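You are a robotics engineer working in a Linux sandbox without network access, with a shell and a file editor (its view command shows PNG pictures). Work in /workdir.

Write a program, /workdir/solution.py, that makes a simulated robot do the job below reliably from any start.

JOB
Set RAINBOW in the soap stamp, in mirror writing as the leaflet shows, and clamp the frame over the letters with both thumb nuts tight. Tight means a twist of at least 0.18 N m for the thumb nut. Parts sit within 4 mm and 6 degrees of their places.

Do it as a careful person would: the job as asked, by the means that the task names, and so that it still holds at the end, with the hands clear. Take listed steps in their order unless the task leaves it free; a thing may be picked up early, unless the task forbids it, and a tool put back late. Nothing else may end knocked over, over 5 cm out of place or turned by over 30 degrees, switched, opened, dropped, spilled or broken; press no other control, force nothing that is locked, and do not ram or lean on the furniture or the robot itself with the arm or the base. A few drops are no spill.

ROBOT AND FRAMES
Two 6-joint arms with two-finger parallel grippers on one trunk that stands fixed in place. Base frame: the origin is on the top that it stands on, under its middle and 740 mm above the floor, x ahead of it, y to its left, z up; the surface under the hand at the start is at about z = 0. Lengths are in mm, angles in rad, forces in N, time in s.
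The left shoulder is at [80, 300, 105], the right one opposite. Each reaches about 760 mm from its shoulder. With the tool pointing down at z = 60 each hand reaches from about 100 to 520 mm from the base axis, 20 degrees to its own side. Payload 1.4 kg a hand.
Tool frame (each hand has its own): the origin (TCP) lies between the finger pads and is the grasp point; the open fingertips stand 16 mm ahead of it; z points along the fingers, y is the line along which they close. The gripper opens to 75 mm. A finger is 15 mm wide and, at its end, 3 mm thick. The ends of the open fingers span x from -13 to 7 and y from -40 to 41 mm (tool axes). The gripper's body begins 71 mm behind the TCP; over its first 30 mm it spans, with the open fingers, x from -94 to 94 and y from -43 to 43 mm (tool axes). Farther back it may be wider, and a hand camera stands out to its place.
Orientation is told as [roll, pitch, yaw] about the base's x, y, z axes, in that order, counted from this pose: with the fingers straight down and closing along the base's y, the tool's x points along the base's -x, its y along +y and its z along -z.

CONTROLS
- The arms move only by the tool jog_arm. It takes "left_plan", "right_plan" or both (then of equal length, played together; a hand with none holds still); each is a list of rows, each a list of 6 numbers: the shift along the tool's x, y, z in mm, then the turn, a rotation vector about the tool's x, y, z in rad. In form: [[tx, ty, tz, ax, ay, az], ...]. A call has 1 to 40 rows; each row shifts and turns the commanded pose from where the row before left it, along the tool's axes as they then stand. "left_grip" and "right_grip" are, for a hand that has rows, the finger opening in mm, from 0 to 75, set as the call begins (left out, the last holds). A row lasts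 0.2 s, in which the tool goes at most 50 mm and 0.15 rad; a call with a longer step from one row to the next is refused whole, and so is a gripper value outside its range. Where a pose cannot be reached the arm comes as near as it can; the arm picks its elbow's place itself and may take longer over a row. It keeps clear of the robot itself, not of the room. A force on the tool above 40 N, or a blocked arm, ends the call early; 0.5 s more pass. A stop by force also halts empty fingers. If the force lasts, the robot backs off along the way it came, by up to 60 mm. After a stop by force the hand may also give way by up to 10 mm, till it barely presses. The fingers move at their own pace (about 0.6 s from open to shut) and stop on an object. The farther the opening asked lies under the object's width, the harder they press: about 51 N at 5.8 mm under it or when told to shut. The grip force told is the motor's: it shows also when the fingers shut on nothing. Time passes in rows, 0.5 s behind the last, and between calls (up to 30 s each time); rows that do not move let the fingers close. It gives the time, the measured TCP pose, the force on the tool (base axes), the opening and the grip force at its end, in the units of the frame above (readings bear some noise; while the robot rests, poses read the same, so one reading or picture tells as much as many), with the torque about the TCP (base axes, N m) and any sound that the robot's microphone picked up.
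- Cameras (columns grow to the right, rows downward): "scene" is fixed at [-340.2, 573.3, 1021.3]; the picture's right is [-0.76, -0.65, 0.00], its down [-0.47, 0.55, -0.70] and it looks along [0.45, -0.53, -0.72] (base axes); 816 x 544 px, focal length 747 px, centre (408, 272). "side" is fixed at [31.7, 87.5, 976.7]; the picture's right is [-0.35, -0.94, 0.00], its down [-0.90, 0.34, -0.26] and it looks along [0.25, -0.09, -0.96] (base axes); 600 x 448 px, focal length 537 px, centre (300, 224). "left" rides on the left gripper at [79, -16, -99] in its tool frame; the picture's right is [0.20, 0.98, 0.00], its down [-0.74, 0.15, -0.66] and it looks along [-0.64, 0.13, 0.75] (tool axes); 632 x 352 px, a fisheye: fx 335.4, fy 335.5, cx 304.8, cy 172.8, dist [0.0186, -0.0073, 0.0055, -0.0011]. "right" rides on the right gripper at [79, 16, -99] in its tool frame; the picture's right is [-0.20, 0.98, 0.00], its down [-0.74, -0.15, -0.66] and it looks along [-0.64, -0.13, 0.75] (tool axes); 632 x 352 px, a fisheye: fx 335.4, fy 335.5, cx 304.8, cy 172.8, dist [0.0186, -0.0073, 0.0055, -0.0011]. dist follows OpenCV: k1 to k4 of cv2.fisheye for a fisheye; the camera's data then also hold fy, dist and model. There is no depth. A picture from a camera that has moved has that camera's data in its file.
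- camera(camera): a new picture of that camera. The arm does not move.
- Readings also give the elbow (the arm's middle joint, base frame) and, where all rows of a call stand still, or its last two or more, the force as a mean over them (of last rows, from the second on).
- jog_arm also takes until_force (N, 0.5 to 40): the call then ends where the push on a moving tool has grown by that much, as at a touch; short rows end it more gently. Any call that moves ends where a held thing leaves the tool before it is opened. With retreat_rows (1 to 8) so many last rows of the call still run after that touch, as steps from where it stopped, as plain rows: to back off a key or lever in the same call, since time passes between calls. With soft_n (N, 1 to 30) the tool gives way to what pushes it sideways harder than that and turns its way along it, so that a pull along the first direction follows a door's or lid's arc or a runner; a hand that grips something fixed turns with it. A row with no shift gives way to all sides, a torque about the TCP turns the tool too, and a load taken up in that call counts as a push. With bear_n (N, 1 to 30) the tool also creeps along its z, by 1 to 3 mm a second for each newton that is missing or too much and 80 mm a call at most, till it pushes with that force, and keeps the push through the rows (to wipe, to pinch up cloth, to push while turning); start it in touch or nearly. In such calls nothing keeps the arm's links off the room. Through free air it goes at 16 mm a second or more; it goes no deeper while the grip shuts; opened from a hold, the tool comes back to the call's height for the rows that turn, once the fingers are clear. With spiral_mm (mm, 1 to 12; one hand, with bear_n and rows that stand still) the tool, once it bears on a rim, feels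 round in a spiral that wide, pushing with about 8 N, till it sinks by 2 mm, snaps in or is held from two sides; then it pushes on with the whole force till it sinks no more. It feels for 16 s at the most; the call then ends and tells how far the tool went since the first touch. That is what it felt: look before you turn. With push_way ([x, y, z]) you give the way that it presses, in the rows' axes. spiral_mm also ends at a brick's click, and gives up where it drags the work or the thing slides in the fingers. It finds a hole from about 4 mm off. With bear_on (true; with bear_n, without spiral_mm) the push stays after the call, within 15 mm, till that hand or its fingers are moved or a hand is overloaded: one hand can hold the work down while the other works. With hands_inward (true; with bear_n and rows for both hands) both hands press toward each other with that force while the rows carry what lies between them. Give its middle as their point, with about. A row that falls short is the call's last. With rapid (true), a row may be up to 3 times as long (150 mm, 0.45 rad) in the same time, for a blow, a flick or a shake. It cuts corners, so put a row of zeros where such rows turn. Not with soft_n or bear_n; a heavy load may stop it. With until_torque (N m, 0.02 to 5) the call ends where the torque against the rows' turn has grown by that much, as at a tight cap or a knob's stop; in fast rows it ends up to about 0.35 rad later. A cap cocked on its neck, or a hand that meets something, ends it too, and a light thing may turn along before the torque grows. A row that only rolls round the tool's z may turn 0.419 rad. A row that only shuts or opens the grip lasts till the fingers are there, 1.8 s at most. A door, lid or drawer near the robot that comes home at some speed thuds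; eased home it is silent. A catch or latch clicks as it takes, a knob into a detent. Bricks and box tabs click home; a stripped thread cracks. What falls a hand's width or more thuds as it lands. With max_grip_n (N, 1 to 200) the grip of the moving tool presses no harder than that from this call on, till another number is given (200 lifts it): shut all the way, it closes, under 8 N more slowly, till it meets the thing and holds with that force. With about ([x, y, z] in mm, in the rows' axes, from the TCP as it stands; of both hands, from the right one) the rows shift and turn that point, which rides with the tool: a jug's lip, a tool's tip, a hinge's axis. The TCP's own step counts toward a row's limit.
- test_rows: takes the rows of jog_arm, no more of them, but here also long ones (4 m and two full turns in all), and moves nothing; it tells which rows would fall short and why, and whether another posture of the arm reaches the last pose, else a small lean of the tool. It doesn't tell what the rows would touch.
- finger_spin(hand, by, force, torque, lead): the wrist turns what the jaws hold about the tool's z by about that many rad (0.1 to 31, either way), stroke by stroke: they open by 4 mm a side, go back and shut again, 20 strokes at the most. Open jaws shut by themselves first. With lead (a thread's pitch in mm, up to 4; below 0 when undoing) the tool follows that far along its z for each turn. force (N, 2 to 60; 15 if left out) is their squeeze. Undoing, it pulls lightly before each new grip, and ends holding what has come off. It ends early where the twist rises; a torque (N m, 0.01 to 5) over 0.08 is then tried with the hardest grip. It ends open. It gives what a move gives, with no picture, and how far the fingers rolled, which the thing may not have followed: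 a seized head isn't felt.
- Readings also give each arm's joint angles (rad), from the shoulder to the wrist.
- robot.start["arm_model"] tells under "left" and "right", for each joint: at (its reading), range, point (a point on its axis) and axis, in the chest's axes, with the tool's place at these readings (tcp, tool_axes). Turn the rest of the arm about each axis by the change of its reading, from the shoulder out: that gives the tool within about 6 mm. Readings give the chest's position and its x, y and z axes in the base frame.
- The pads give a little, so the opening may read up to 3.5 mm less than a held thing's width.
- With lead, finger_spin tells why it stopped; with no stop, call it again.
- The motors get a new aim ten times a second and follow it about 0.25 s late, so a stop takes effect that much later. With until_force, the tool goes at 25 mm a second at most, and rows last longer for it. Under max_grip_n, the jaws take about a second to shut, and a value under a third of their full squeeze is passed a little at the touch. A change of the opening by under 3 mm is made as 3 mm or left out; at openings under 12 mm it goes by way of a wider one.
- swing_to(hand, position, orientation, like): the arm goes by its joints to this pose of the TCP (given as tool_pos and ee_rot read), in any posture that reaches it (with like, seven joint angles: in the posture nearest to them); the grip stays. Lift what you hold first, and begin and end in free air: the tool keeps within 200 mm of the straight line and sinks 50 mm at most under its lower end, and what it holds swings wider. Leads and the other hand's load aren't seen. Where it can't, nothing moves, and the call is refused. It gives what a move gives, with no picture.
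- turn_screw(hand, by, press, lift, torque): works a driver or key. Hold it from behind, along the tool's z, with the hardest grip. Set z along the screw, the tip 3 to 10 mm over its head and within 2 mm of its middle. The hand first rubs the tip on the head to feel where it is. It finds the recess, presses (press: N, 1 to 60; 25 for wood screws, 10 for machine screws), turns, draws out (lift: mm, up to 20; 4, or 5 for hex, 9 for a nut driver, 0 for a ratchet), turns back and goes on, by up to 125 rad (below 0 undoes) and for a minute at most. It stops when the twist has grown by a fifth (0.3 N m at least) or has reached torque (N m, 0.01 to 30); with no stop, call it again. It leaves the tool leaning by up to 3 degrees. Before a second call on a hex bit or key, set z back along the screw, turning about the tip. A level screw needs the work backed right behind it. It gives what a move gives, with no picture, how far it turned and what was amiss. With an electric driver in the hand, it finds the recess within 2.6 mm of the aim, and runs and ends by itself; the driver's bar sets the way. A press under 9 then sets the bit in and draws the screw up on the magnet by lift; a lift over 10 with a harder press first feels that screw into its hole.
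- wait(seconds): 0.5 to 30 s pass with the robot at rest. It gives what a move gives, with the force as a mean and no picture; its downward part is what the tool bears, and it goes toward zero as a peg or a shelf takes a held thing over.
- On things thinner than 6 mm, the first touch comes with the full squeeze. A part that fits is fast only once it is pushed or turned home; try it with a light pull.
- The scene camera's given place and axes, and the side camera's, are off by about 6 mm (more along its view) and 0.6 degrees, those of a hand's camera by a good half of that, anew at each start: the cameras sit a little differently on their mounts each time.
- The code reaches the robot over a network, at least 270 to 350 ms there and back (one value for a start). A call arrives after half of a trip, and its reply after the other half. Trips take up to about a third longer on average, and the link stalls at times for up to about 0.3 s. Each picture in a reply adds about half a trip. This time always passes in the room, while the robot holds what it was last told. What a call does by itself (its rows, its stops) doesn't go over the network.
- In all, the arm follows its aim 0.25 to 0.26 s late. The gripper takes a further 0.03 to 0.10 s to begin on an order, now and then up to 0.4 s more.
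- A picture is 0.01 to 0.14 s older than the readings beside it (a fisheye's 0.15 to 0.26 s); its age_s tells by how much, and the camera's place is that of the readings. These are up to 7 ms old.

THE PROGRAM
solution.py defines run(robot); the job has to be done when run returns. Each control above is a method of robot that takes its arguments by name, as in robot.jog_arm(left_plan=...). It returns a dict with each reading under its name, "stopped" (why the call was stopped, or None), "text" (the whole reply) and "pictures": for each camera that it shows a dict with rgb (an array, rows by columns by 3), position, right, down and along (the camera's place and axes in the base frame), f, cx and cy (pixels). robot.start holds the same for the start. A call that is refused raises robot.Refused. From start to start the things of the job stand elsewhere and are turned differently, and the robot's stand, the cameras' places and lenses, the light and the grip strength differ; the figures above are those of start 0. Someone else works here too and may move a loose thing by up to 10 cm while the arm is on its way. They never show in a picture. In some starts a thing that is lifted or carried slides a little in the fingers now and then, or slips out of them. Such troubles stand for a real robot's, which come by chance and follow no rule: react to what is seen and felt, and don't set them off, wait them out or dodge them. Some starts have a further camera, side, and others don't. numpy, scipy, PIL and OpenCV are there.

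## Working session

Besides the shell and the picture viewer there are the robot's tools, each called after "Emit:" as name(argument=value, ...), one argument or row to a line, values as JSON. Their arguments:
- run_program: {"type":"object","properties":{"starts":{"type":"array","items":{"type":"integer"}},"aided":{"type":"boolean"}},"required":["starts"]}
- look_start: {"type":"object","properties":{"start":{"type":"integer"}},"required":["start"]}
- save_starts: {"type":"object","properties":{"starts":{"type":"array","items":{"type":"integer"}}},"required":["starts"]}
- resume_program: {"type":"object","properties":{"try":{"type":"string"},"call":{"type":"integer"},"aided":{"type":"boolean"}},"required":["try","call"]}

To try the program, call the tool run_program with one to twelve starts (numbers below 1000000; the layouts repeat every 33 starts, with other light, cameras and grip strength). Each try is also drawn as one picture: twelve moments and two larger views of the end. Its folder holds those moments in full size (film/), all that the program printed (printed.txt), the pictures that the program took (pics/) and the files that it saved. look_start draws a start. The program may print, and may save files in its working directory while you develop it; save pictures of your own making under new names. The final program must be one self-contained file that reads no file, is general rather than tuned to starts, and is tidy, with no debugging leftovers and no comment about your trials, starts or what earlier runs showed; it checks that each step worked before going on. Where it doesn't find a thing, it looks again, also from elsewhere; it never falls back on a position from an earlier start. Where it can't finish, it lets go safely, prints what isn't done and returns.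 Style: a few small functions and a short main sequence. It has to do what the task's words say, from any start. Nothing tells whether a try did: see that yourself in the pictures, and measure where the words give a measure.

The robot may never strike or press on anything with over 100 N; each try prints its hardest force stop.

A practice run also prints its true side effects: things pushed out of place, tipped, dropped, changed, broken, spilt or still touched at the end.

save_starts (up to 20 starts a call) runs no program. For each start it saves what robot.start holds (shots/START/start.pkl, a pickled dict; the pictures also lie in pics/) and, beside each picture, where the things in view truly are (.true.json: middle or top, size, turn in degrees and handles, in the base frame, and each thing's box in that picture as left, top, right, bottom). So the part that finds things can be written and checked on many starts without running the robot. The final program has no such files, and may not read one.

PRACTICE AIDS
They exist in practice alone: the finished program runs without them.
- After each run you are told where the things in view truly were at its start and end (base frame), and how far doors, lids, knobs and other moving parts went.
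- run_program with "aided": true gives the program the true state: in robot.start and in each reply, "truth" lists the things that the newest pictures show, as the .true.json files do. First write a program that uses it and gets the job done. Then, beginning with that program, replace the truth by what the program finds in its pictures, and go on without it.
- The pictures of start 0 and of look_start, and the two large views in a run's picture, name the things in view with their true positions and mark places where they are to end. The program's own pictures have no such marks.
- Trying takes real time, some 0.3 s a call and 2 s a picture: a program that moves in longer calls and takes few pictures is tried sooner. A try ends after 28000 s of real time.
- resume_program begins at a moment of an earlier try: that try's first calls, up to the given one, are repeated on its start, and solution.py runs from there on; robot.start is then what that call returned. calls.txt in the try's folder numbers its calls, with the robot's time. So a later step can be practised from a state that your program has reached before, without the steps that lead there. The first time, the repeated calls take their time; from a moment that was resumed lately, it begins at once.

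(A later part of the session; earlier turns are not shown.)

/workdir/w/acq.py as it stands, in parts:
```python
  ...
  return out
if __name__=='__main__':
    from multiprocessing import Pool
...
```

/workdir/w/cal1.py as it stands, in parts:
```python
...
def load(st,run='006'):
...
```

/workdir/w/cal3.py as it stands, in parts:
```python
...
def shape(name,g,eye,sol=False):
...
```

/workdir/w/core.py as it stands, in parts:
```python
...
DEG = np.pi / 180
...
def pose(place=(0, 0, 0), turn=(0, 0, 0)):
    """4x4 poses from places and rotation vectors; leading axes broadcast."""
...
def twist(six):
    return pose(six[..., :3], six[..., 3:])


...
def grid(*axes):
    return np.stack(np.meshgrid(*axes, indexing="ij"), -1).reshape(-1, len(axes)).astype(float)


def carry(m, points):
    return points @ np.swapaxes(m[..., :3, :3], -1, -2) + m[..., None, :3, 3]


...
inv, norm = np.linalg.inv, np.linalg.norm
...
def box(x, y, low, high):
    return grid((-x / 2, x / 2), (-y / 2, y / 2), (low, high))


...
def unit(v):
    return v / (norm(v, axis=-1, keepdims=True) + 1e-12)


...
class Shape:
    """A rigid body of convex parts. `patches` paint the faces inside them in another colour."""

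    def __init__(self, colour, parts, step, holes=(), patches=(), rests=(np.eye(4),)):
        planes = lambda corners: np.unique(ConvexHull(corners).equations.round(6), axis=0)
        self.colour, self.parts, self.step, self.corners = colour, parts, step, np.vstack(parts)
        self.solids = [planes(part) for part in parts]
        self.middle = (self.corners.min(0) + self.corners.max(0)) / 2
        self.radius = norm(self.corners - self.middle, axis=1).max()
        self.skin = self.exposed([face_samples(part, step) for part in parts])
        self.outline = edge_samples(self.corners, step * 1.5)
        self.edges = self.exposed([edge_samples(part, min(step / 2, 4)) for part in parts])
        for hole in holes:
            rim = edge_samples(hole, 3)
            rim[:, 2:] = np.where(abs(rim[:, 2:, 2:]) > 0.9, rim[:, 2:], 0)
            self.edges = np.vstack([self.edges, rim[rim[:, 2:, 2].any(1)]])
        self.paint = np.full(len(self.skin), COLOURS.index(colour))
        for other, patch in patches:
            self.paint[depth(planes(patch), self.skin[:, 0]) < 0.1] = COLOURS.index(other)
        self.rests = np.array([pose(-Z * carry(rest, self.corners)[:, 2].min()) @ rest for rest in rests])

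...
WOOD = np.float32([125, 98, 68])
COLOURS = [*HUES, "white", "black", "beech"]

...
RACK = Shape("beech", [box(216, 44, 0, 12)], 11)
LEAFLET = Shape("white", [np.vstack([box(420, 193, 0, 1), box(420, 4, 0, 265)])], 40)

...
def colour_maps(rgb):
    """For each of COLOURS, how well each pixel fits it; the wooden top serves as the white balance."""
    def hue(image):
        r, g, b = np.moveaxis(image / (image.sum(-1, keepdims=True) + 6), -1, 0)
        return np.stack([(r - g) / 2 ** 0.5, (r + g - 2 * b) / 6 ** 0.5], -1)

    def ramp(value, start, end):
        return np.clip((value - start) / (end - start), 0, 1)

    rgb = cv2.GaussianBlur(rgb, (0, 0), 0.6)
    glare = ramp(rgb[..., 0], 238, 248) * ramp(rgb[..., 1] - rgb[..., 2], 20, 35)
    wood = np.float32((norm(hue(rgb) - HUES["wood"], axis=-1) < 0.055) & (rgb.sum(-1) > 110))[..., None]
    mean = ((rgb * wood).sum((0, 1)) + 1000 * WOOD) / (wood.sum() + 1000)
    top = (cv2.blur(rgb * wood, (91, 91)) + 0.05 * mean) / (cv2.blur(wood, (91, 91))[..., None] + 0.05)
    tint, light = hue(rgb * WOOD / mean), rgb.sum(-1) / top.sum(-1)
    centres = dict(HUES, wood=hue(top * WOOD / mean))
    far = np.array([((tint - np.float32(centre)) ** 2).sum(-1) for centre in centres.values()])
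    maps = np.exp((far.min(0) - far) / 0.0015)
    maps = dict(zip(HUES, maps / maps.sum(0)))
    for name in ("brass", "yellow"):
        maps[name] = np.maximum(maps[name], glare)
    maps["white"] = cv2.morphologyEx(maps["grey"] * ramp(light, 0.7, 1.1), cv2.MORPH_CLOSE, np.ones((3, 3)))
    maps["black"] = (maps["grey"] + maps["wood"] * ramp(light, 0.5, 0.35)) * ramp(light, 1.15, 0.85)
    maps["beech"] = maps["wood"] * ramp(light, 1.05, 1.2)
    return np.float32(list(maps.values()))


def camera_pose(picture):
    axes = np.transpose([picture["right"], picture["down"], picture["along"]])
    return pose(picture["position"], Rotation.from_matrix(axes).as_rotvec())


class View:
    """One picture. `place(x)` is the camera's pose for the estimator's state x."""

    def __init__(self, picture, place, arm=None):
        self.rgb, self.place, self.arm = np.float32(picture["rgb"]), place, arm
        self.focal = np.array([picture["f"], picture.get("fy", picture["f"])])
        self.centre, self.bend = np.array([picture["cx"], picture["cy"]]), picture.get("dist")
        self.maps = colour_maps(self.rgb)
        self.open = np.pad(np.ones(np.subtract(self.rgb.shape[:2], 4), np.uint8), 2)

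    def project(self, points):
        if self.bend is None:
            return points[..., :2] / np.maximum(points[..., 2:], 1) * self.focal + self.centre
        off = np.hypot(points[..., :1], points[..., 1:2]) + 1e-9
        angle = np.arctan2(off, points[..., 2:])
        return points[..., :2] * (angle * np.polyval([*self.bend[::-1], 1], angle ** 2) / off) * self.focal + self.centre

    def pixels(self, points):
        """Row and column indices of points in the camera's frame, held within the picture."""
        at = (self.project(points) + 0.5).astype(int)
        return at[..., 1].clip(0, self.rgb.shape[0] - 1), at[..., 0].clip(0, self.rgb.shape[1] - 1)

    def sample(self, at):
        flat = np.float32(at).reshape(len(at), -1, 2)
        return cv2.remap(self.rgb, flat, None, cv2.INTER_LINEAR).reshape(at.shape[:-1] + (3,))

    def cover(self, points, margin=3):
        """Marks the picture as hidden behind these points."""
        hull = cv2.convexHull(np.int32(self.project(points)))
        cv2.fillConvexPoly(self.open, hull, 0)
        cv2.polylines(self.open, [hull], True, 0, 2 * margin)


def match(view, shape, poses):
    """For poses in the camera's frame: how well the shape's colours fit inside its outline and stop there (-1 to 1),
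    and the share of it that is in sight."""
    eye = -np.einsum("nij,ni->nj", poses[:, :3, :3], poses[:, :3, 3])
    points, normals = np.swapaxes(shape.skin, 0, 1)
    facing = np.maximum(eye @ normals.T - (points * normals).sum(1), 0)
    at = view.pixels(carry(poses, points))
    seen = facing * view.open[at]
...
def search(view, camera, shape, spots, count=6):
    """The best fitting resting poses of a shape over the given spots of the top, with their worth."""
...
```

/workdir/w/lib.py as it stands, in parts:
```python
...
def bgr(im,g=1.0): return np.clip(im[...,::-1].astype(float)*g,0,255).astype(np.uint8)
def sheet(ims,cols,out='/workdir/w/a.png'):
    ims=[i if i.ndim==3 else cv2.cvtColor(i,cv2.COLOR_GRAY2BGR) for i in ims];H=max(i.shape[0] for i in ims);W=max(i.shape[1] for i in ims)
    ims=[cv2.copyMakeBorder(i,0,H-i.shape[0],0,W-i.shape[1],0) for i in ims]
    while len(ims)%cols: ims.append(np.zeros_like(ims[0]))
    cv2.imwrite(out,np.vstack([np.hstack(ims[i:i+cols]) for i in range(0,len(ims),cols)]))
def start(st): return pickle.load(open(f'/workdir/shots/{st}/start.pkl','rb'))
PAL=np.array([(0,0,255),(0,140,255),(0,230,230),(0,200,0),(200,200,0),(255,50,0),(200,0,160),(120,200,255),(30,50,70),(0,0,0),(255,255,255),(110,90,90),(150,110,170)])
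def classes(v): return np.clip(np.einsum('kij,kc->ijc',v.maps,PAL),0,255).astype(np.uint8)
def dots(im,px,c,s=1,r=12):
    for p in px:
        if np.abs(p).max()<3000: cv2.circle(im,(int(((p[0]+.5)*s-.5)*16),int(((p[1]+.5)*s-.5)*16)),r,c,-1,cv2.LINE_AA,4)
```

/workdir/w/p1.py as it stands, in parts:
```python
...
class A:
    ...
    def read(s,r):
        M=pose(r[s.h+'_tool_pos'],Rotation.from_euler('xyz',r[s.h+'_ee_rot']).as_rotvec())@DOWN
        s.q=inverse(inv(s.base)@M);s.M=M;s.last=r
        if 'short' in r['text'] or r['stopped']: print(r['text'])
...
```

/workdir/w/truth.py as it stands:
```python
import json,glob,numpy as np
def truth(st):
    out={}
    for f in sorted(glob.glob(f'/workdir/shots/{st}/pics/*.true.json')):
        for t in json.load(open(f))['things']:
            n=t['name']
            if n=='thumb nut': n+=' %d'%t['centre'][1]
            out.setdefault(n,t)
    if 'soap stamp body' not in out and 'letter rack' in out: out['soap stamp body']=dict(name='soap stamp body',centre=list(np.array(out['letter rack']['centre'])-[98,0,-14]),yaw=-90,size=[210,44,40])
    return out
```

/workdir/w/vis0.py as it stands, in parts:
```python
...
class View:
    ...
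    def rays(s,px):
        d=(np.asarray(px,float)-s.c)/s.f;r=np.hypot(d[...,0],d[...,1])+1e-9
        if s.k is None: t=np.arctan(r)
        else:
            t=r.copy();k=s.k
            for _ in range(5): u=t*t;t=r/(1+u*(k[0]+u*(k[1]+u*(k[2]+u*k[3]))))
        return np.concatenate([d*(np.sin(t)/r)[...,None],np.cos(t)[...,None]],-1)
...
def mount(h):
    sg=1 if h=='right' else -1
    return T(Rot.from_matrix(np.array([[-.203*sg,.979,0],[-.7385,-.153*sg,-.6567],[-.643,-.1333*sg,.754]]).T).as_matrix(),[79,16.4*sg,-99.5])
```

```bash
cd /workdir/w; python - <<'E'
s=open('truth.py').read()
s=s.replace("    return out","""    if 'soap stamp body' not in out:
        c=np.array(out['green soap arch']['centre'])+[4,318,3]
        out['soap stamp body']=dict(name='soap stamp body',centre=list(c),yaw=-90,size=[210,44,40]);out['letter rack']=dict(name='letter rack',centre=list(c+[98,0,-14]),yaw=-90,size=[216,44,12])
    return out""")
open('truth.py','w').write(s)
E
cat > t.py <<'E'
from lib import *
ims=[]
for st,cam in ((0,'scene'),(3,'scene'),(7,'scene'),(8,'side'),(15,'scene'),(30,'side'),(21,'side'),(23,'scene'),(35,'scene')):
    S=start(st);p=S['pictures'][cam];v=View(p,None);C=camera_pose(p);im=(bgr(v.rgb)*.6+classes(v)*.4).astype(np.uint8)
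    f=search(v,C,LEAFLET,grid(np.arange(300,700,10),np.arange(-800,700,10),[0]))
    for (M,w),c in zip(f[:3],((0,0,255),(0,200,0),(255,0,0))): dots(im,v.project(carry(inv(C)@M,LEAFLET.edges[::3,0])),c)
    print(st,[(round(w,2),M[:2,3].round().tolist()) for M,w in f[:4]])
    for n,t in truth(st).items():
        if 'leaflet' in n: dots(im,v.project(carry(inv(C)@pose((*t['centre'][:2],0),Z*t['yaw']*DEG),LEAFLET.edges[::3,0])),(0,255,255))
    ims.append(cv2.resize(im,(640,440)))
sheet(ims,3)
E
python t.py
```

```text
0 [(np.float64(0.8), [343.0, 462.0]), (np.float64(0.8), [397.0, 462.0]), (np.float64(0.8), [402.0, 463.0]), (np.float64(0.69), [565.0, -137.0])]
3 [(np.float64(0.83), [401.0, 544.0]), (np.float64(0.82), [413.0, 549.0]), (np.float64(0.82), [402.0, 543.0]), (np.float64(0.7), [611.0, -10.0])]
7 [(np.float64(0.77), [576.0, -35.0]), (np.float64(0.77), [580.0, -37.0]), (np.float64(0.62), [558.0, 599.0]), (np.float64(0.62), [569.0, 620.0])]
8 [(np.float64(0.7), [615.0, -524.0]), (np.float64(0.69), [559.0, -68.0]), (np.float64(0.68), [579.0, -123.0]), (np.float64(0.67), [596.0, -521.0])]
15 [(np.float64(0.85), [540.0, -107.0]), (np.float64(0.84), [539.0, -109.0]), (np.float64(0.83), [535.0, -115.0]), (np.float64(0.83), [539.0, -93.0])]
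30 [(np.float64(0.63), [421.0, 585.0]), (np.float64(0.62), [437.0, 601.0]), (np.float64(0.58), [489.0, -95.0]), (np.float64(0.58), [312.0, 516.0])]
21 [(np.float64(0.92), [550.0, 8.0]), (np.float64(0.91), [543.0, 7.0]), (np.float64(0.67), [569.0, -471.0]), (np.float64(0.63), [525.0, -468.0])]
23 [(np.float64(0.7), [545.0, 51.0]), (np.float64(0.7), [542.0, 51.0]), (np.float64(0.68), [541.0, 53.0]), (np.float64(0.68), [531.0, 56.0])]
35 [(np.float64(0.69), [585.0, -238.0]), (np.float64(0.65), [595.0, -717.0]), (np.float64(0.65), [666.0, -816.0]), (np.float64(0.64), [576.0, -689.0])]
```

View /workdir/w/a.png

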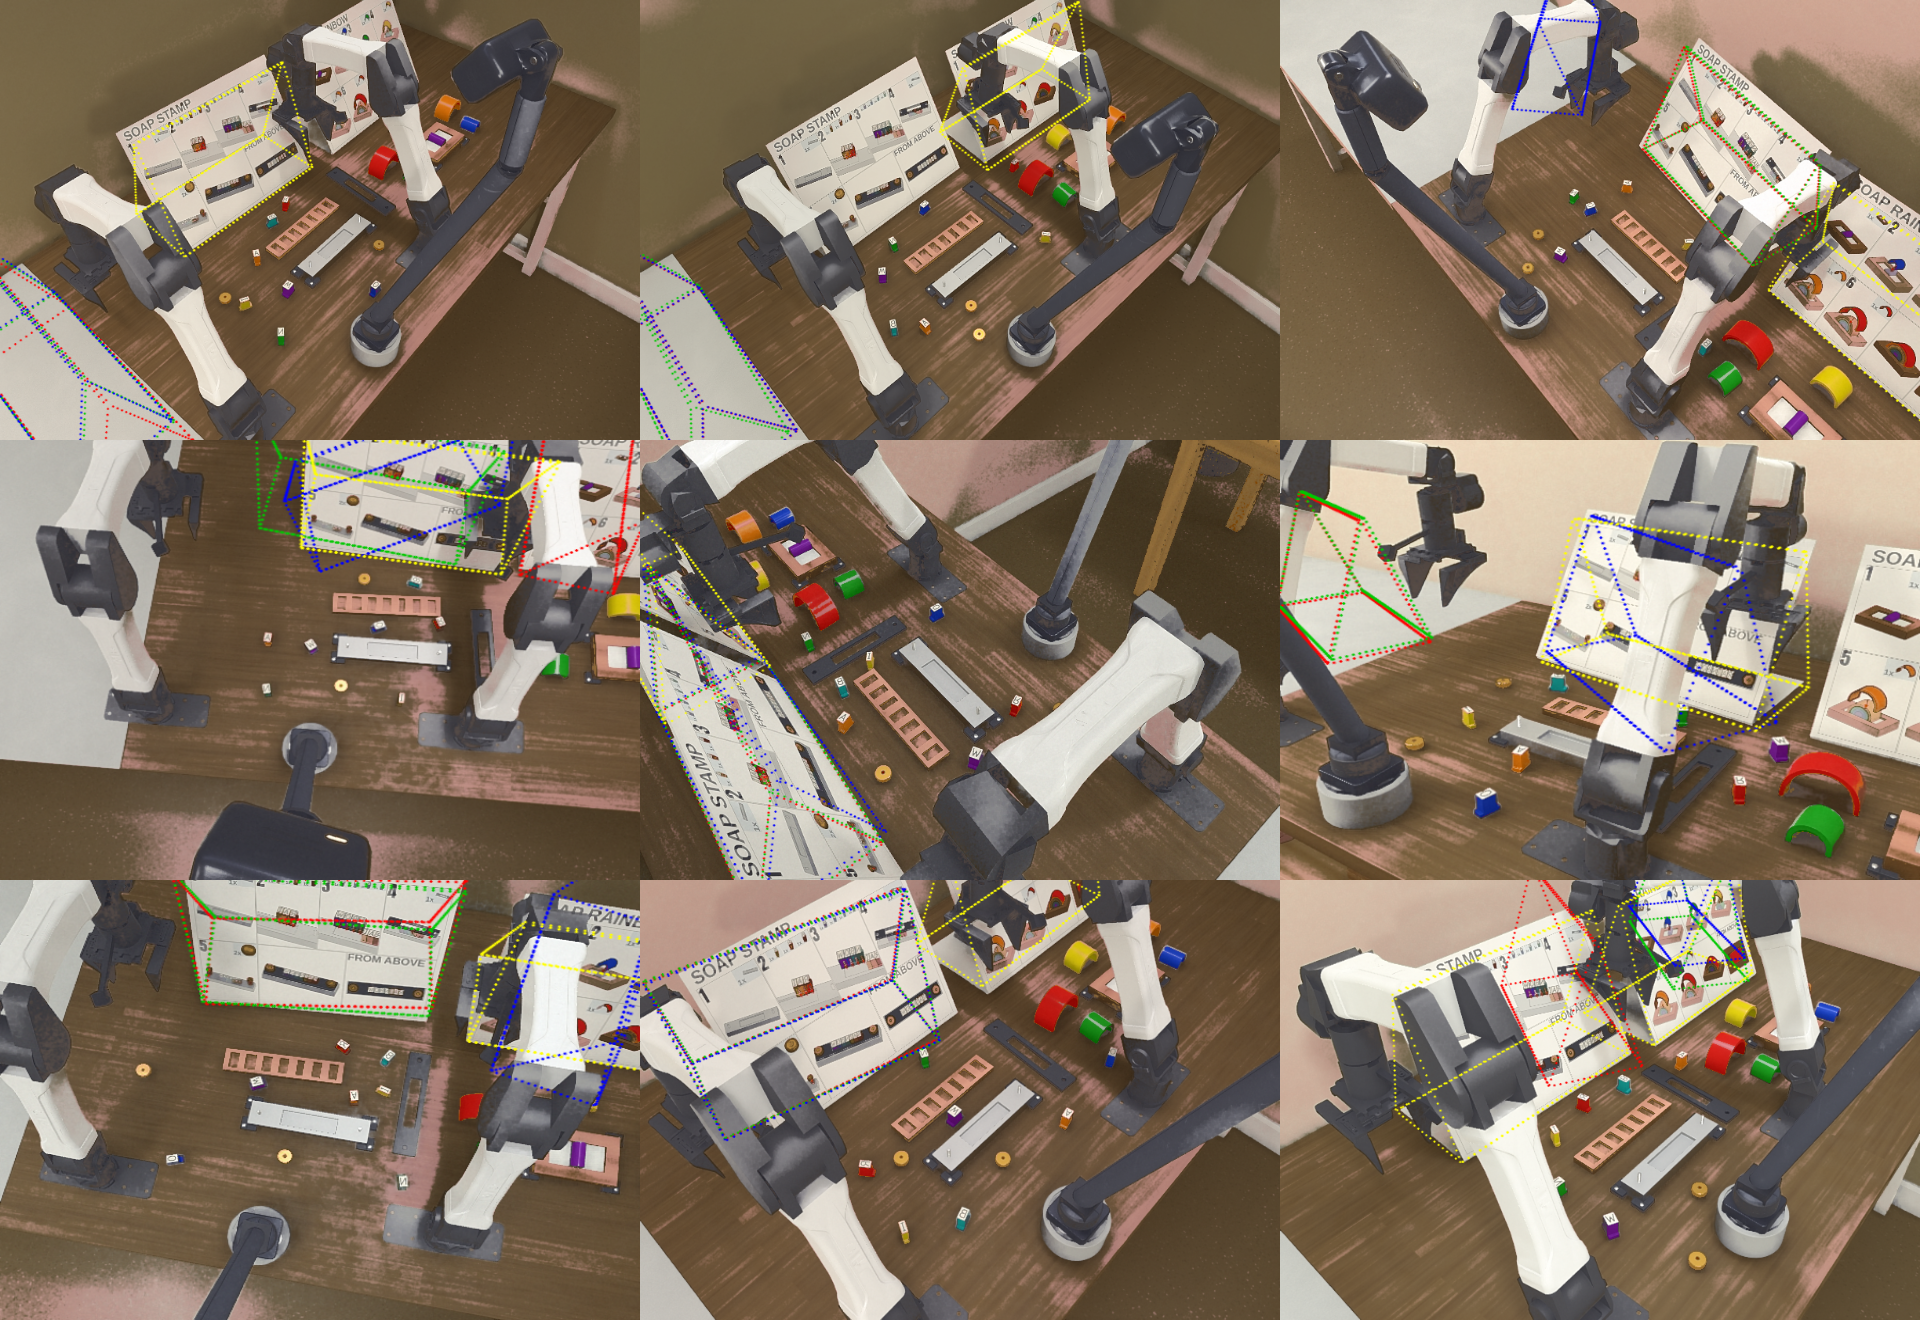

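```bash
cd /workdir/src; python - <<'E'
s=open('c_view.py').read()
a=s.index("class View:")
s=s[:a]+'''class View:
    """One picture. place(x) is the camera's pose for the estimator's state x."""

    def __init__(self, picture, place):
        self.rgb, self.place = np.float32(picture["rgb"]), place
        self.focal = np.array([picture["f"], picture.get("fy", picture["f"])])
        self.centre, self.bend = np.array([picture["cx"], picture["cy"]]), picture.get("dist")
        self.maps = colour_maps(self.rgb)
        self.rays = self.pixel_rays()
        self.free = np.pad(np.full(np.subtract(self.rays.shape[:2], 2), 1e4, np.float32), 1)
        self.layers, self.near = {}, self.free

    def stretch(self, angle):
        return np.tan(angle.clip(0, 1.5)) if self.bend is None else angle * np.polyval([*self.bend[::-1], 1], angle ** 2)

    def project(self, points):
        off = np.hypot(points[..., :1], points[..., 1:2]) + 1e-9
        return points[..., :2] * (self.stretch(np.arctan2(off, points[..., 2:])) / off) * self.focal + self.centre

    def pixel_rays(self):
        """The line of sight of every second pixel."""
        flat = (np.stack(np.indices(self.rgb.shape[:2])[::-1, ::2, ::2], -1) + 0.5 - self.centre) / self.focal
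        angles = np.linspace(0, 1.5, 400)
        angle = np.interp(norm(flat, axis=-1, keepdims=True), self.stretch(angles), angles)
        return np.float32(np.concatenate([unit(flat) * np.sin(angle), np.cos(angle)], -1))

    def pixels(self, points):
        """Rows and columns of points in the camera's frame, and whether nothing known hides them."""
        at = (self.project(points) + 0.5).astype(int)
        row, column = at[..., 1].clip(0, self.rgb.shape[0] - 1), at[..., 0].clip(0, self.rgb.shape[1] - 1)
        return row, column, np.einsum("...i,...i", points, points) < self.near[row // 2, column // 2] ** 2

    def sample(self, at):
        flat = np.float32(at).reshape(len(at), -1, 2)
        return cv2.remap(self.rgb, flat, None, cv2.INTER_LINEAR).reshape(at.shape[:-1] + (3,))

    def draw(self, key, shape, place, margin):
        """Notes how far away a shape, grown by the margin, stands in each pixel."""
        layer = self.layers[key] = self.free.copy()
        for part, solid in zip(shape.parts, shape.solids):
            corners = carry(place, part)
            middle = corners.mean(0)
            sine = (norm(corners - middle, axis=1).max() + 2 * margin) / norm(middle)
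            cone = self.rays @ unit(middle) > (np.sqrt(1 - sine ** 2) if sine < 1 else -1)
            hit = first_hit(solid @ inv(place) - (0, 0, 0, margin), np.zeros(3), self.rays[cone])
            layer[cone] = np.minimum(layer[cone], hit)

    def focus(self, key):
        """From now on, everything drawn but this counts as hiding what lies behind it."""
        self.near = np.min([self.free] + [layer for other, layer in self.layers.items() if other is not key], 0)


def first_hit(solid, eye, rays):
    """After how many of its lengths each ray from the eye enters a convex solid; inf if never."""
    rate = rays @ solid[:, :3].T + 1e-12
    cross = -(solid[:, :3] @ eye + solid[:, 3]) / rate
    enter, leave = np.where(rate < 0, cross, 0).max(1), np.where(rate > 0, cross, np.inf).min(1)
    return np.where(enter < leave, enter, np.inf)


def faces(eye, points, normals):
    return eye @ normals.T - (points * normals).sum(1)


def match(view, shape, poses):
    """For poses in the camera's frame: how well the shape's colours fill its outline and stop there (-1 to 1),
    and the share of it that is in sight."""
    eye = inv(poses)[:, :3, 3]
    points, normals = np.swapaxes(shape.skin, 0, 1)
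    facing = faces(eye, points, normals).clip(0)
    row, column, clear = view.pixels(carry(poses, points))
    seen = facing * clear
    inside = (seen * view.maps[shape.paint, row, column]).sum(1) / (seen.sum(1) + 1e-6)
    points, _, left, right = np.swapaxes(shape.outline, 0, 1)
    row, column, clear = view.pixels(carry(poses, points + (left + right) * shape.step * 0.5))
    brink = clear * (faces(eye, points, left) * faces(eye, points, right) < 0)
    outside = (brink * view.maps[COLOURS.index(shape.colour), row, column]).sum(1) / (brink.sum(1) + 1)
    return inside - outside, seen.sum(1) / (facing.sum(1) + 1e-6)


def merit(view, shape, poses):
    fits = [match(view, shape, poses[i:i + 500]) for i in range(0, len(poses), 500)]
    return np.concatenate([fit * np.sqrt(share) for fit, share in fits])


def climb(view, shape, poses, vary, to_camera=np.eye(4), rounds=8, count=90):
    """The best fitting pose near the given ones, and its worth; vary(poses, random numbers) makes new ones."""
    for i in range(rounds + 1):
        worth = merit(view, shape, to_camera @ poses)
        best = poses[np.argsort(-worth)[:6]]
        poses = np.vstack([best, vary(best[np.arange(count) % len(best)], RANDOM.normal(0, 0.72 ** i, (count, 6)))])
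    return best[0], worth.max()


def nudge(poses, six, shape):
    """Shifts poses and turns them about the shape's middle, in the axes that they are given in."""
    middles = carry(poses, shape.middle[None])[..., 0, :]
    return pose(middles + six[..., :3], six[..., 3:]) @ pose(-middles) @ poses


def resting(shape, spots, count):
    """Random resting poses with the shape's middle over one of the spots; it stands upright in many."""
    rests = shape.rests[RANDOM.integers(-2, len(shape.rests), count).clip(0)]
    turns = np.outer(RANDOM.uniform(-shape.swivel, shape.swivel, count), Z)
    centred = pose(-carry(rests, shape.middle[None])[:, 0] * (1, 1, 0)) @ rests
    return pose(spots[RANDOM.integers(len(spots), size=count)], turns) @ centred


def search(view, camera, shape, spots, count=4):
    """The best fitting resting poses of a shape over the given spots of the top, with their worth."""
    to_camera, small, found = inv(camera), shape.radius < 60, []
    shows = cv2.dilate(view.maps[COLOURS.index(shape.colour)], np.ones((5, 5) if small else (15, 15)))
    row, column, clear = view.pixels(carry(to_camera, spots + Z * shape.middle[2]))
    spots = spots[shows[row, column] * clear > 0.5]
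    if not len(spots):
        return found
    poses = resting(shape, spots, int(np.clip(len(spots) * 12, 1500, 12000 if small else 8000 * shape.swivel)))
    poses = poses[np.argsort(-merit(view, shape, to_camera @ poses))]
    steps = shape.step * np.array([1, 1, 0, 0, 0, 1.5 / shape.radius])
    while len(poses) and len(found) < count:
        middles = carry(poses, shape.middle[None])[:, 0]
        close = norm(middles - middles[0], axis=1) < max(25, shape.radius * 0.6)
        found.append(climb(view, shape, poses[close][:6], lambda m, six: nudge(m, six * steps, shape), to_camera))
        poses = poses[~close]
    return sorted(found, key=lambda item: -item[1])


def visible_edges(view, shape, place, height):
    """Points and tangents of the edges that show with the shape at this place in the camera's frame.
    height(points) tells how far its points lie over the top, which hides the lowest edges."""
    eye = inv(place)[:3, 3]
    points, tangents, left, right = np.swapaxes(shape.edges, 0, 1)
    one, other = faces(eye, points, left) > 0, faces(eye, points, right) > 0
    keep = np.where((left * right).sum(1) > 0.6, one != other, one | other) & (height(points) > 2.5)
    keep &= view.pixels(carry(place, points))[2]
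    for solid in shape.solids:
        keep &= first_hit(solid + (0, 0, 0, 0.3), eye, points - eye) > 1
    return points[keep], tangents[keep]


def edge_offsets(view, at, across, reach):
    """How far from each pixel, along its normal, the nearest clear edge lies, and how strong it is."""
    offsets = np.arange(-reach - 1.5, reach + 1.6, 0.5)
    along = np.multiply.outer([-1.2, 0, 1.2], across[:, ::-1] * (1, -1))
    strips = view.sample(at[:, None, None] + offsets[:, None, None] * across[:, None, None] + along.swapaxes(0, 1)[:, None])
    level = strips.mean(2) @ np.array([(0.58, 0.58, 0.58), (1.4, -1.4, 0), (0.8, 0.8, -1.6)]).T
    slope = level[:, 3:-1] - level[:, 1:-3] + (level[:, 4:] - level[:, :-4]) / 2
    strength = norm(slope, axis=-1) / np.sqrt(level[:, 2:-2, 0] + 30)
    before, here, after, offsets = strength[:, :-2], strength[:, 1:-1], strength[:, 2:], offsets[3:-3]
    peak = here * ((here >= before) & (here > after))
    best = np.arange(len(at)), (np.minimum(peak, 3 + peak / 5) * np.exp(-(offsets / reach) ** 2)).argmax(1)
    fine = (before - after)[best] / ((before + after - 2 * here)[best] - 1e-9)
    return offsets[best[1]] + fine.clip(-1, 1) / 4, peak[best]


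def edge_terms(view, shape, place, points, tangents, reach):
    """The normal equations for the twist that lays these edge points on the picture's edges, and the share
    of them that lie on one."""
    at = view.project(carry(place, points))
    across = unit(view.project(carry(place, points + tangents * 0.1)) - at)[:, ::-1] * (-1, 1)
    offset, strength = edge_offsets(view, at, across, reach)
    rate = ((view.project(carry(place @ twist(np.eye(6) * 1e-3), points)) - at) * across).sum(-1) * 1e3
    weight = (strength / 2 - 0.3).clip(0, 1) / (1 + (3 * offset / reach) ** 2)
    weight *= 4 * min(1, 40 / (weight.sum() + 1e-9))
    return rate * weight @ rate.T, rate @ (weight * offset), np.mean((strength > 1) & (abs(offset) < 0.9))


RANDOM = np.random.default_rng(0)
'''
open('c_view.py','w').write(s)
s=open('b_shape.py').read()
s=s.replace("rests=(np.eye(4),)):","rests=(np.eye(4),), swivel=np.pi):").replace("        self.solids = [","        self.swivel = swivel\n        self.solids = [")
s=s.replace('LEAFLET = Shape("white", [np.vstack([box(420, 193, 0, 1), box(420, 4, 0, 265)])], 40)','LEAFLET = Shape("print", [np.vstack([box(193, 420, 0, 1), box(4, 420, 0, 265) + 37 * X])], 36, swivel=0.4)').replace('"black", "beech"]','"black", "beech", "print"]')
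open('b_shape.py','w').write(s)
s=open('c_view.py').read()
s=s.replace('''    return np.float32(list(maps.values()))''','''    ink = maps["white"] * cv2.morphologyEx(light, cv2.MORPH_BLACKHAT, np.ones((5, 5)))
    maps["print"] = maps["white"] * ramp(cv2.blur(ink, (41, 41)), 0.005, 0.015)
    return np.float32(list(maps.values()))''')
open('c_view.py','w').write(s)
E
cd ../w; sed -i 's/(150,110,170)\])/(150,110,170),(-255,-100,-255)])/' lib.py; cat > fing.py <<'E'
from lib import *
import core,kin,vis0
from scipy.optimize import least_squares
# views: (set id, View, opening, hand)
V=[];n=0
for st in (3,10,14,18):
  L=pickle.load(open(f'../runs/006_start{st}/log.pkl','rb'));seen={}
  for r in L:
    if 'right_tool_pos' in r: last=r
    if r.get('pictures') and r['tag']=='finger':
        h=r['hand'];V.append(((st,h),View(r['pictures'][h],None),last[h+'_opening'],h))
for st in range(40):
    S=start(st)
    for h in ('left','right'): V.append(((100+st,h),View(S['pictures'][h],None),S[h+'_opening'],h))
for v in V: v[1].maps=v[1].maps[[COLOURS.index('black')]*len(COLOURS)][:1]
sets=sorted({v[0] for v in V});W={s:np.zeros(6) for s in sets}
ZS=[16,10,-8,-44]
g=np.array([[16,-4,4,0,2],[10,-10,6,0,3.5],[-8,-26,7,0,7],[-44,-68,9,2,25]],float)
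def curves(g,side):
    # outer front edge, inner back edge, inner front edge, tip
    P=[];u=(np.arange(8)+.5)/8
    def c(i,xi,yi): return np.array([g[i,xi],side*g[i,yi],g[i,0]])
    for xi,yi in ((2,4),(1,3),(2,3)):
        for i in range(3):
            a,b=c(i,xi,yi),c(i+1,xi,yi);P+=[(a+(b-a)*t,unit(b-a)) for t in u[::(3 if i==0 else 1)]]
    a,b=c(0,2,3),c(0,2,4);P+=[(a+(b-a)*t,unit(b-a)) for t in (.3,.5,.7)]
    return np.array(P)
def proj(v,w,g):
    o=[];t=[]
    for side in (1,-1):
        P=curves(g,side);D=inv(vis0.mount(v[3])@twist(w))@pose(Y*side*v[2]/2)
        a=v[1].project(carry(D,P[:,0]));o.append(a);t.append(v[1].project(carry(D,P[:,0]+.1*P[:,1]))-a)
    return np.vstack(o),unit(np.vstack(t))[:,::-1]*(-1,1)
if __name__=='__main__':
  # coarse: shift search on the black map
  for s in sets:
    v=[v for v in V if v[0]==s and v[2]>70][-1];m=cv2.GaussianBlur(v[1].maps[0],(0,0),1.5)
    def sc(w):
        a,nn=proj(v,w,g);k=len(a)//2;sg=np.r_[np.ones(19),-np.ones(19),np.zeros(19),np.zeros(3)];sg=np.r_[sg,-sg]
        f=lambda p:m[p[:,1].astype(int).clip(0,351),p[:,0].astype(int).clip(0,631)]
        return (sg*(f(a+3*nn)-f(a-3*nn))).sum()
    best=np.zeros(6);sgn=1
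    for i in range(7):
        C=best+RANDOM.normal(size=(40 if i else 150,6))*[3,3,3,0,0,0]*.6**i;C[0]=best;best=C[np.argmax([abs(sc(w)) for w in C])]
    W[s]=best
  for it,reach in enumerate((5,4,3,3,2,2,1.5,1.5,1.5)):
    n=len(sets)*6+g.size;H=np.zeros((n,n));b=np.zeros(n);rs=[]
    for v in V:
        k=sets.index(v[0]);w=W[v[0]];a,nn=proj(v,w,g);off,stg=edge_offsets(v[1],a,nn,reach)
        J=[((proj(v,w+e*1e-3,g)[0]-a)*nn).sum(1)*1e3 for e in np.eye(6)]+[((proj(v,w,g+e.reshape(g.shape)*1e-3)[0]-a)*nn).sum(1)*1e3 for e in np.eye(g.size)]
        J=np.array(J);wt=(stg/2-.5).clip(0,1)/(1+(3*off/reach)**2)*2*(3 if v[0][0]<100 else 1)
        idx=np.r_[k*6:k*6+6,n-g.size:n];H[np.ix_(idx,idx)]+=J*wt@J.T;b[idx]+=J@(wt*off);rs+=list(off[stg>2])
    pr=np.r_[np.tile([1/9]*3+[1/.006**2]*3,len(sets)),np.full(g.size,.05)];x=np.r_[np.ravel([W[s] for s in sets]),0*g.ravel()]
    pr[n-g.size+3]=pr[n-g.size+8]=100
    d=np.linalg.solve(H+np.diag(pr),b-pr*x)
    for k,s in enumerate(sets): W[s]=W[s]+d[k*6:k*6+6]
    g=g+d[-g.size:].reshape(g.shape);print(reach,np.median(np.abs(rs)),g.round(1).tolist())
  A=np.array([W[s] for s in sets]);print(A.mean(0),A.std(0),np.degrees(A.std(0)[3:]));print([(s,W[s][:3].round(1).tolist()) for s in sets[:8]])
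  ims=[]
  for v in V[11:14]+V[44:45]:
    im=cv2.resize(bgr(v[1].rgb,1.6),None,fx=3,fy=3);dots(im,proj(v,W[v[0]],g)[0],(0,0,255),3,24);ims.append(im[270:850,450:1500])
  sheet(ims,2)
E
export OMP_NUM_THREADS=1 OPENBLAS_NUM_THREADS=1; time python fing.py
```

```text
5 1.706976030461342 [[12.9, -6.9, 2.5, -0.1, 2.5], [5.5, -13.7, 6.3, -0.2, 3.7], [-14.6, -29.9, 7.0, 0.3, 7.3], [-51.1, -62.8, 8.5, 1.9, 24.1]]
4 0.5201037931319499 [[17.2, -3.4, -0.0, 0.0, 2.0], [6.6, -12.9, 6.4, -0.3, 3.7], [-14.3, -29.6, 7.0, 0.4, 7.2], [-52.7, -61.5, 8.4, 1.9, 23.7]]
3 0.3347282892610939 [[17.8, -2.7, -0.3, 0.1, 1.8], [7.0, -12.6, 6.4, -0.3, 3.7], [-13.7, -29.3, 7.0, 0.4, 7.1], [-53.2, -61.3, 8.3, 1.9, 23.3]]
3 0.2942033471318162 [[17.7, -2.0, -0.3, 0.1, 1.8], [7.3, -12.3, 6.4, -0.3, 3.7], [-13.1, -28.9, 6.9, 0.4, 7.0], [-53.3, -61.4, 8.1, 2.0, 23.1]]
2 0.2502882859696405 [[17.6, -1.8, -0.2, 0.1, 1.9], [7.5, -12.3, 6.2, -0.3, 3.8], [-12.6, -28.8, 6.8, 0.4, 7.0], [-53.4, -61.6, 7.9, 2.1, 23.1]]
2 0.219106244564429 [[17.5, -1.8, -0.2, 0.1, 2.2], [7.8, -12.2, 6.1, -0.2, 3.9], [-12.2, -28.8, 6.7, 0.5, 7.0], [-53.5, -61.8, 7.8, 2.1, 23.1]]
1.5 0.19428219514775608 [[17.1, -2.3, 0.0, 0.2, 1.8], [8.2, -12.1, 5.9, -0.2, 4.0], [-11.8, -28.9, 6.5, 0.6, 7.2], [-53.4, -62.1, 7.7, 2.2, 23.2]]
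1.5 0.176572962707847 [[17.0, -3.0, 0.2, 0.2, 3.3], [8.4, -12.1, 5.8, -0.1, 4.1], [-11.5, -29.0, 6.3, 0.6, 7.3], [-53.3, -62.5, 7.5, 2.4, 23.4]]
1.5 0.16757196412142483 [[16.9, -3.7, 0.2, 0.2, 6.1], [8.6, -12.1, 5.7, -0.1, 4.1], [-11.2, -29.1, 6.1, 0.7, 7.4], [-53.0, -63.0, 7.2, 2.5, 23.6]]
[0.31 0.03 0.02 0.   0.   0.  ] [2.21 1.84 4.17 0.   0.   0.  ] [0.18 0.16 0.22]
[((3, 'left'), [2.7, 1.3, -7.1]), ((3, 'right'), [0.3, 0.9, 3.8]), ((10, 'left'), [0.6, -0.5, -5.5]), ((10, 'right'), [-2.2, 1.9, -2.5]), ((14, 'left'), [2.4, 2.9, -1.5]), ((14, 'right'), [4.8, 0.7, 8.5]), ((18, 'left'), [2.3, 1.0, -0.0]), ((18, 'right'), [1.1, -0.4, 1.3])]
real	1m45.538s
user	1m41.605s
sys	0m3.764s
```

View /workdir/w/a.png

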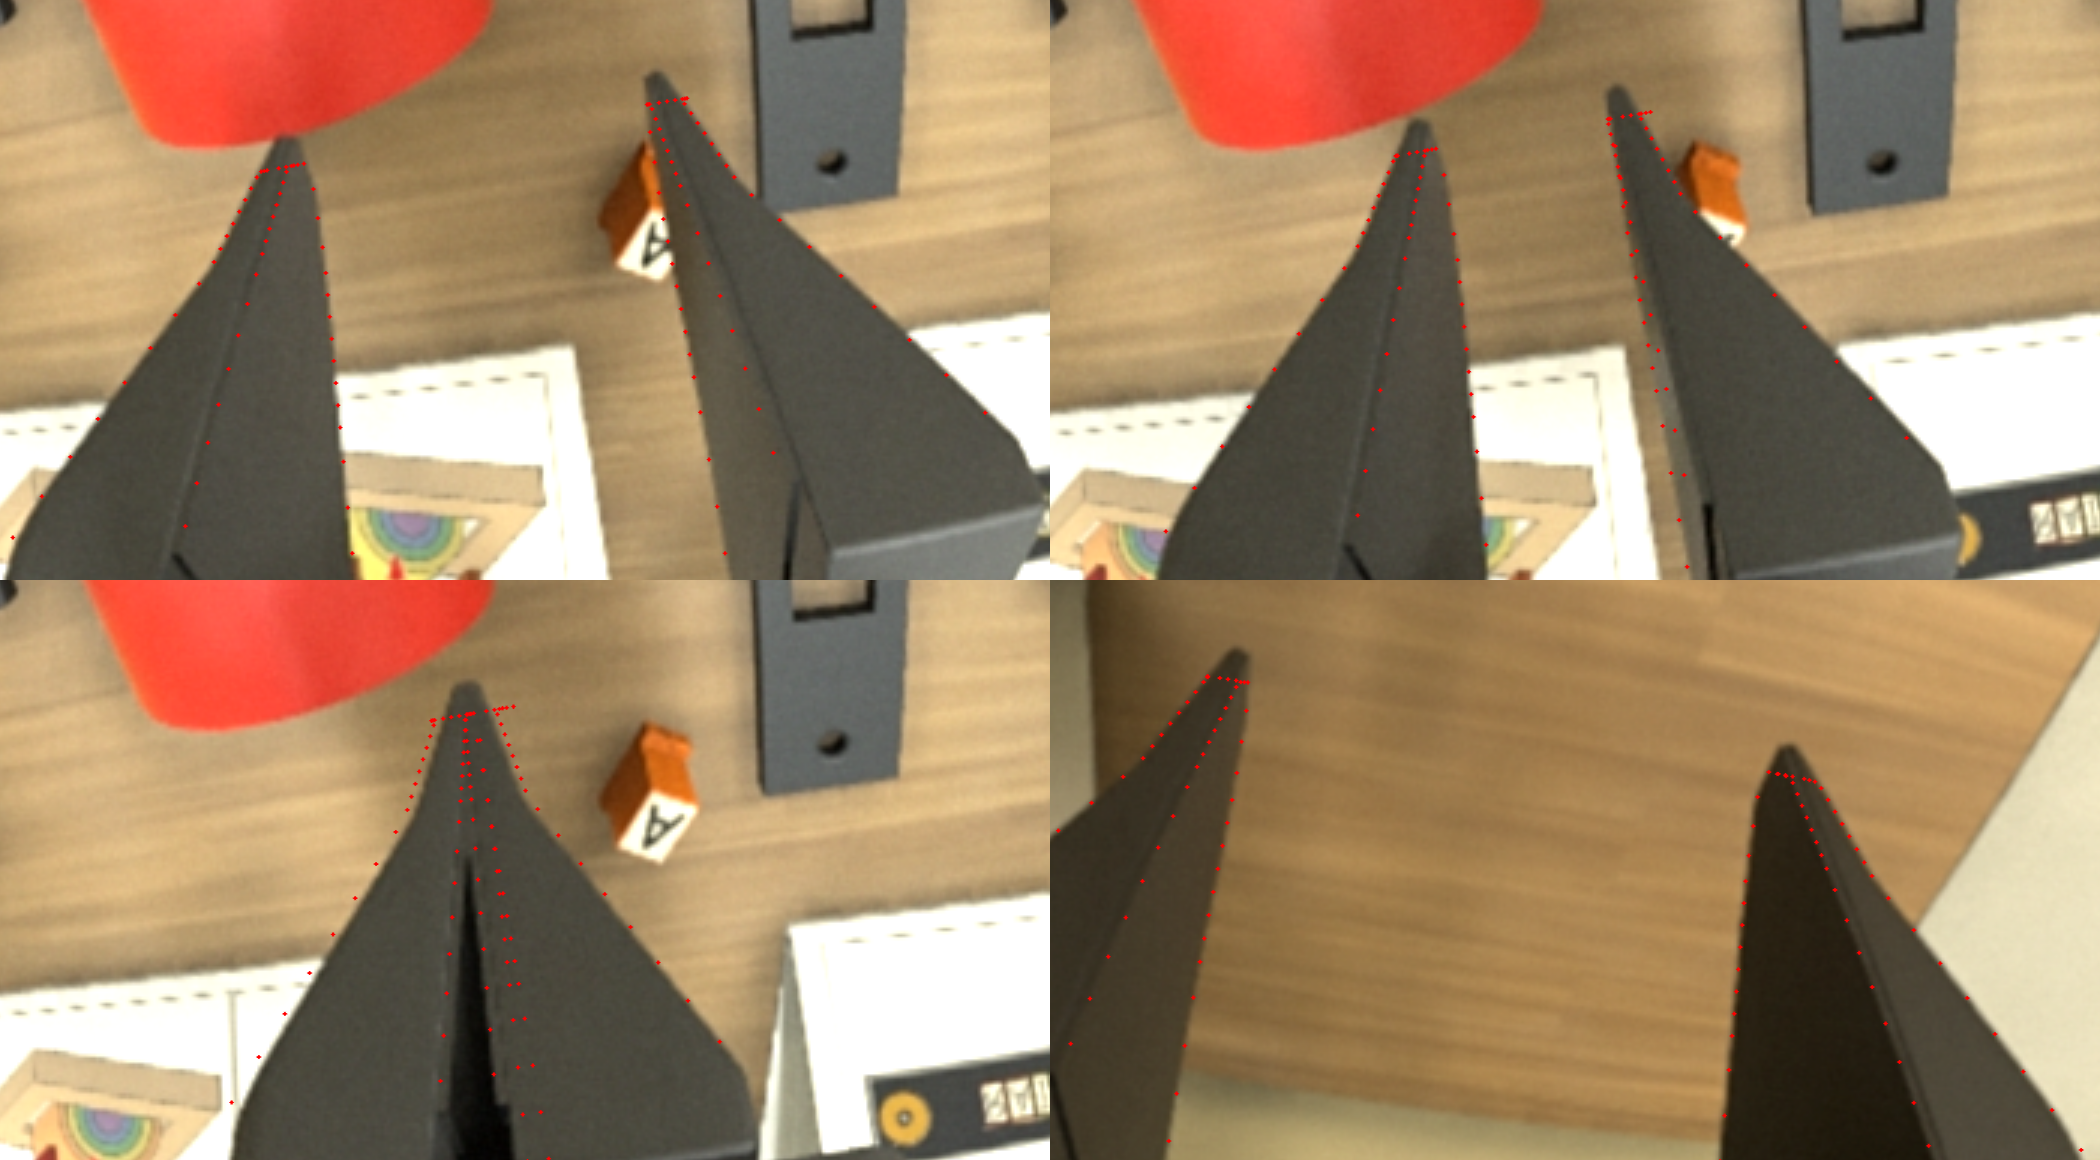

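```bash
cd /workdir/w; python - <<'E'
s=open('fing.py').read()
s=s.replace("g=np.array([[16,-4,4,0,2],[10,-10,6,0,3.5],[-8,-26,7,0,7],[-44,-68,9,2,25]],float)","g=np.array([[16,-8,4,0,1.5],[8,-13,5.7,0,3.5],[-11.5,-29,6.3,0.4,7.2],[-53,-62,7.5,2.2,23.3]],float)")
s=s.replace("a,b=c(0,2,3),c(0,2,4)","a,b=c(0,1,3),c(0,1,4)").replace("r['tag']=='finger':","r['tag']=='finger' and last[r['hand']+'_opening']>5:").replace("pr[n-g.size+3]=pr[n-g.size+8]=100","pr[n-g.size+3]=pr[n-g.size+8]=pr[n-g.size]=pr[n-g.size+5]=1e5")
s=s.replace("(5,4,3,3,2,2,1.5,1.5,1.5)","(5,4,3,3,2,2,1.5)").replace("V[11:14]+V[44:45]","V[9:11]+V[36:38]")
open('fing.py','w').write(s)
E
export OMP_NUM_THREADS=1 OPENBLAS_NUM_THREADS=1; time python fing.py | tail -5;  python - <<'E'
import cv2
i=cv2.imread('/workdir/w/a.png');cv2.imwrite('/workdir/w/a.png',cv2.resize(i,None,fx=.7,fy=.7,interpolation=cv2.INTER_AREA))
E
```

```text
2 0.13970861682349417 [[16.0, -5.1, 4.0, -0.0, 4.1], [8.0, -13.2, 5.8, -0.0, 4.3], [-10.1, -29.3, 5.8, 0.9, 7.6], [-50.3, -65.3, 5.8, 3.4, 24.2]]
2 0.13665985058228453 [[16.0, -4.9, 4.1, -0.0, 4.0], [8.0, -13.0, 5.8, -0.0, 4.3], [-10.3, -29.3, 5.8, 0.9, 7.6], [-50.4, -65.3, 5.8, 3.4, 24.2]]
1.5 0.1322507063291019 [[16.0, -4.7, 4.2, -0.0, 3.9], [8.0, -12.9, 5.8, -0.0, 4.3], [-10.4, -29.3, 5.8, 0.9, 7.6], [-50.4, -65.3, 5.8, 3.4, 24.2]]
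[ 0.18 -0.23  0.33 -0.    0.    0.  ] [2.24 1.91 4.18 0.   0.   0.  ] [0.17 0.15 0.18]
[((3, 'left'), [3.1, 1.0, -7.2]), ((3, 'right'), [0.9, 0.4, 3.9]), ((10, 'left'), [0.1, -0.9, -5.5]), ((10, 'right'), [-2.9, 1.7, -2.6]), ((14, 'left'), [2.5, 2.9, -1.6]), ((14, 'right'), [4.2, 0.6, 8.4]), ((18, 'left'), [2.6, 0.9, 0.0]), ((18, 'right'), [2.4, -0.7, 1.4])]
real	1m59.907s
user	1m56.007s
sys	0m3.702s
```

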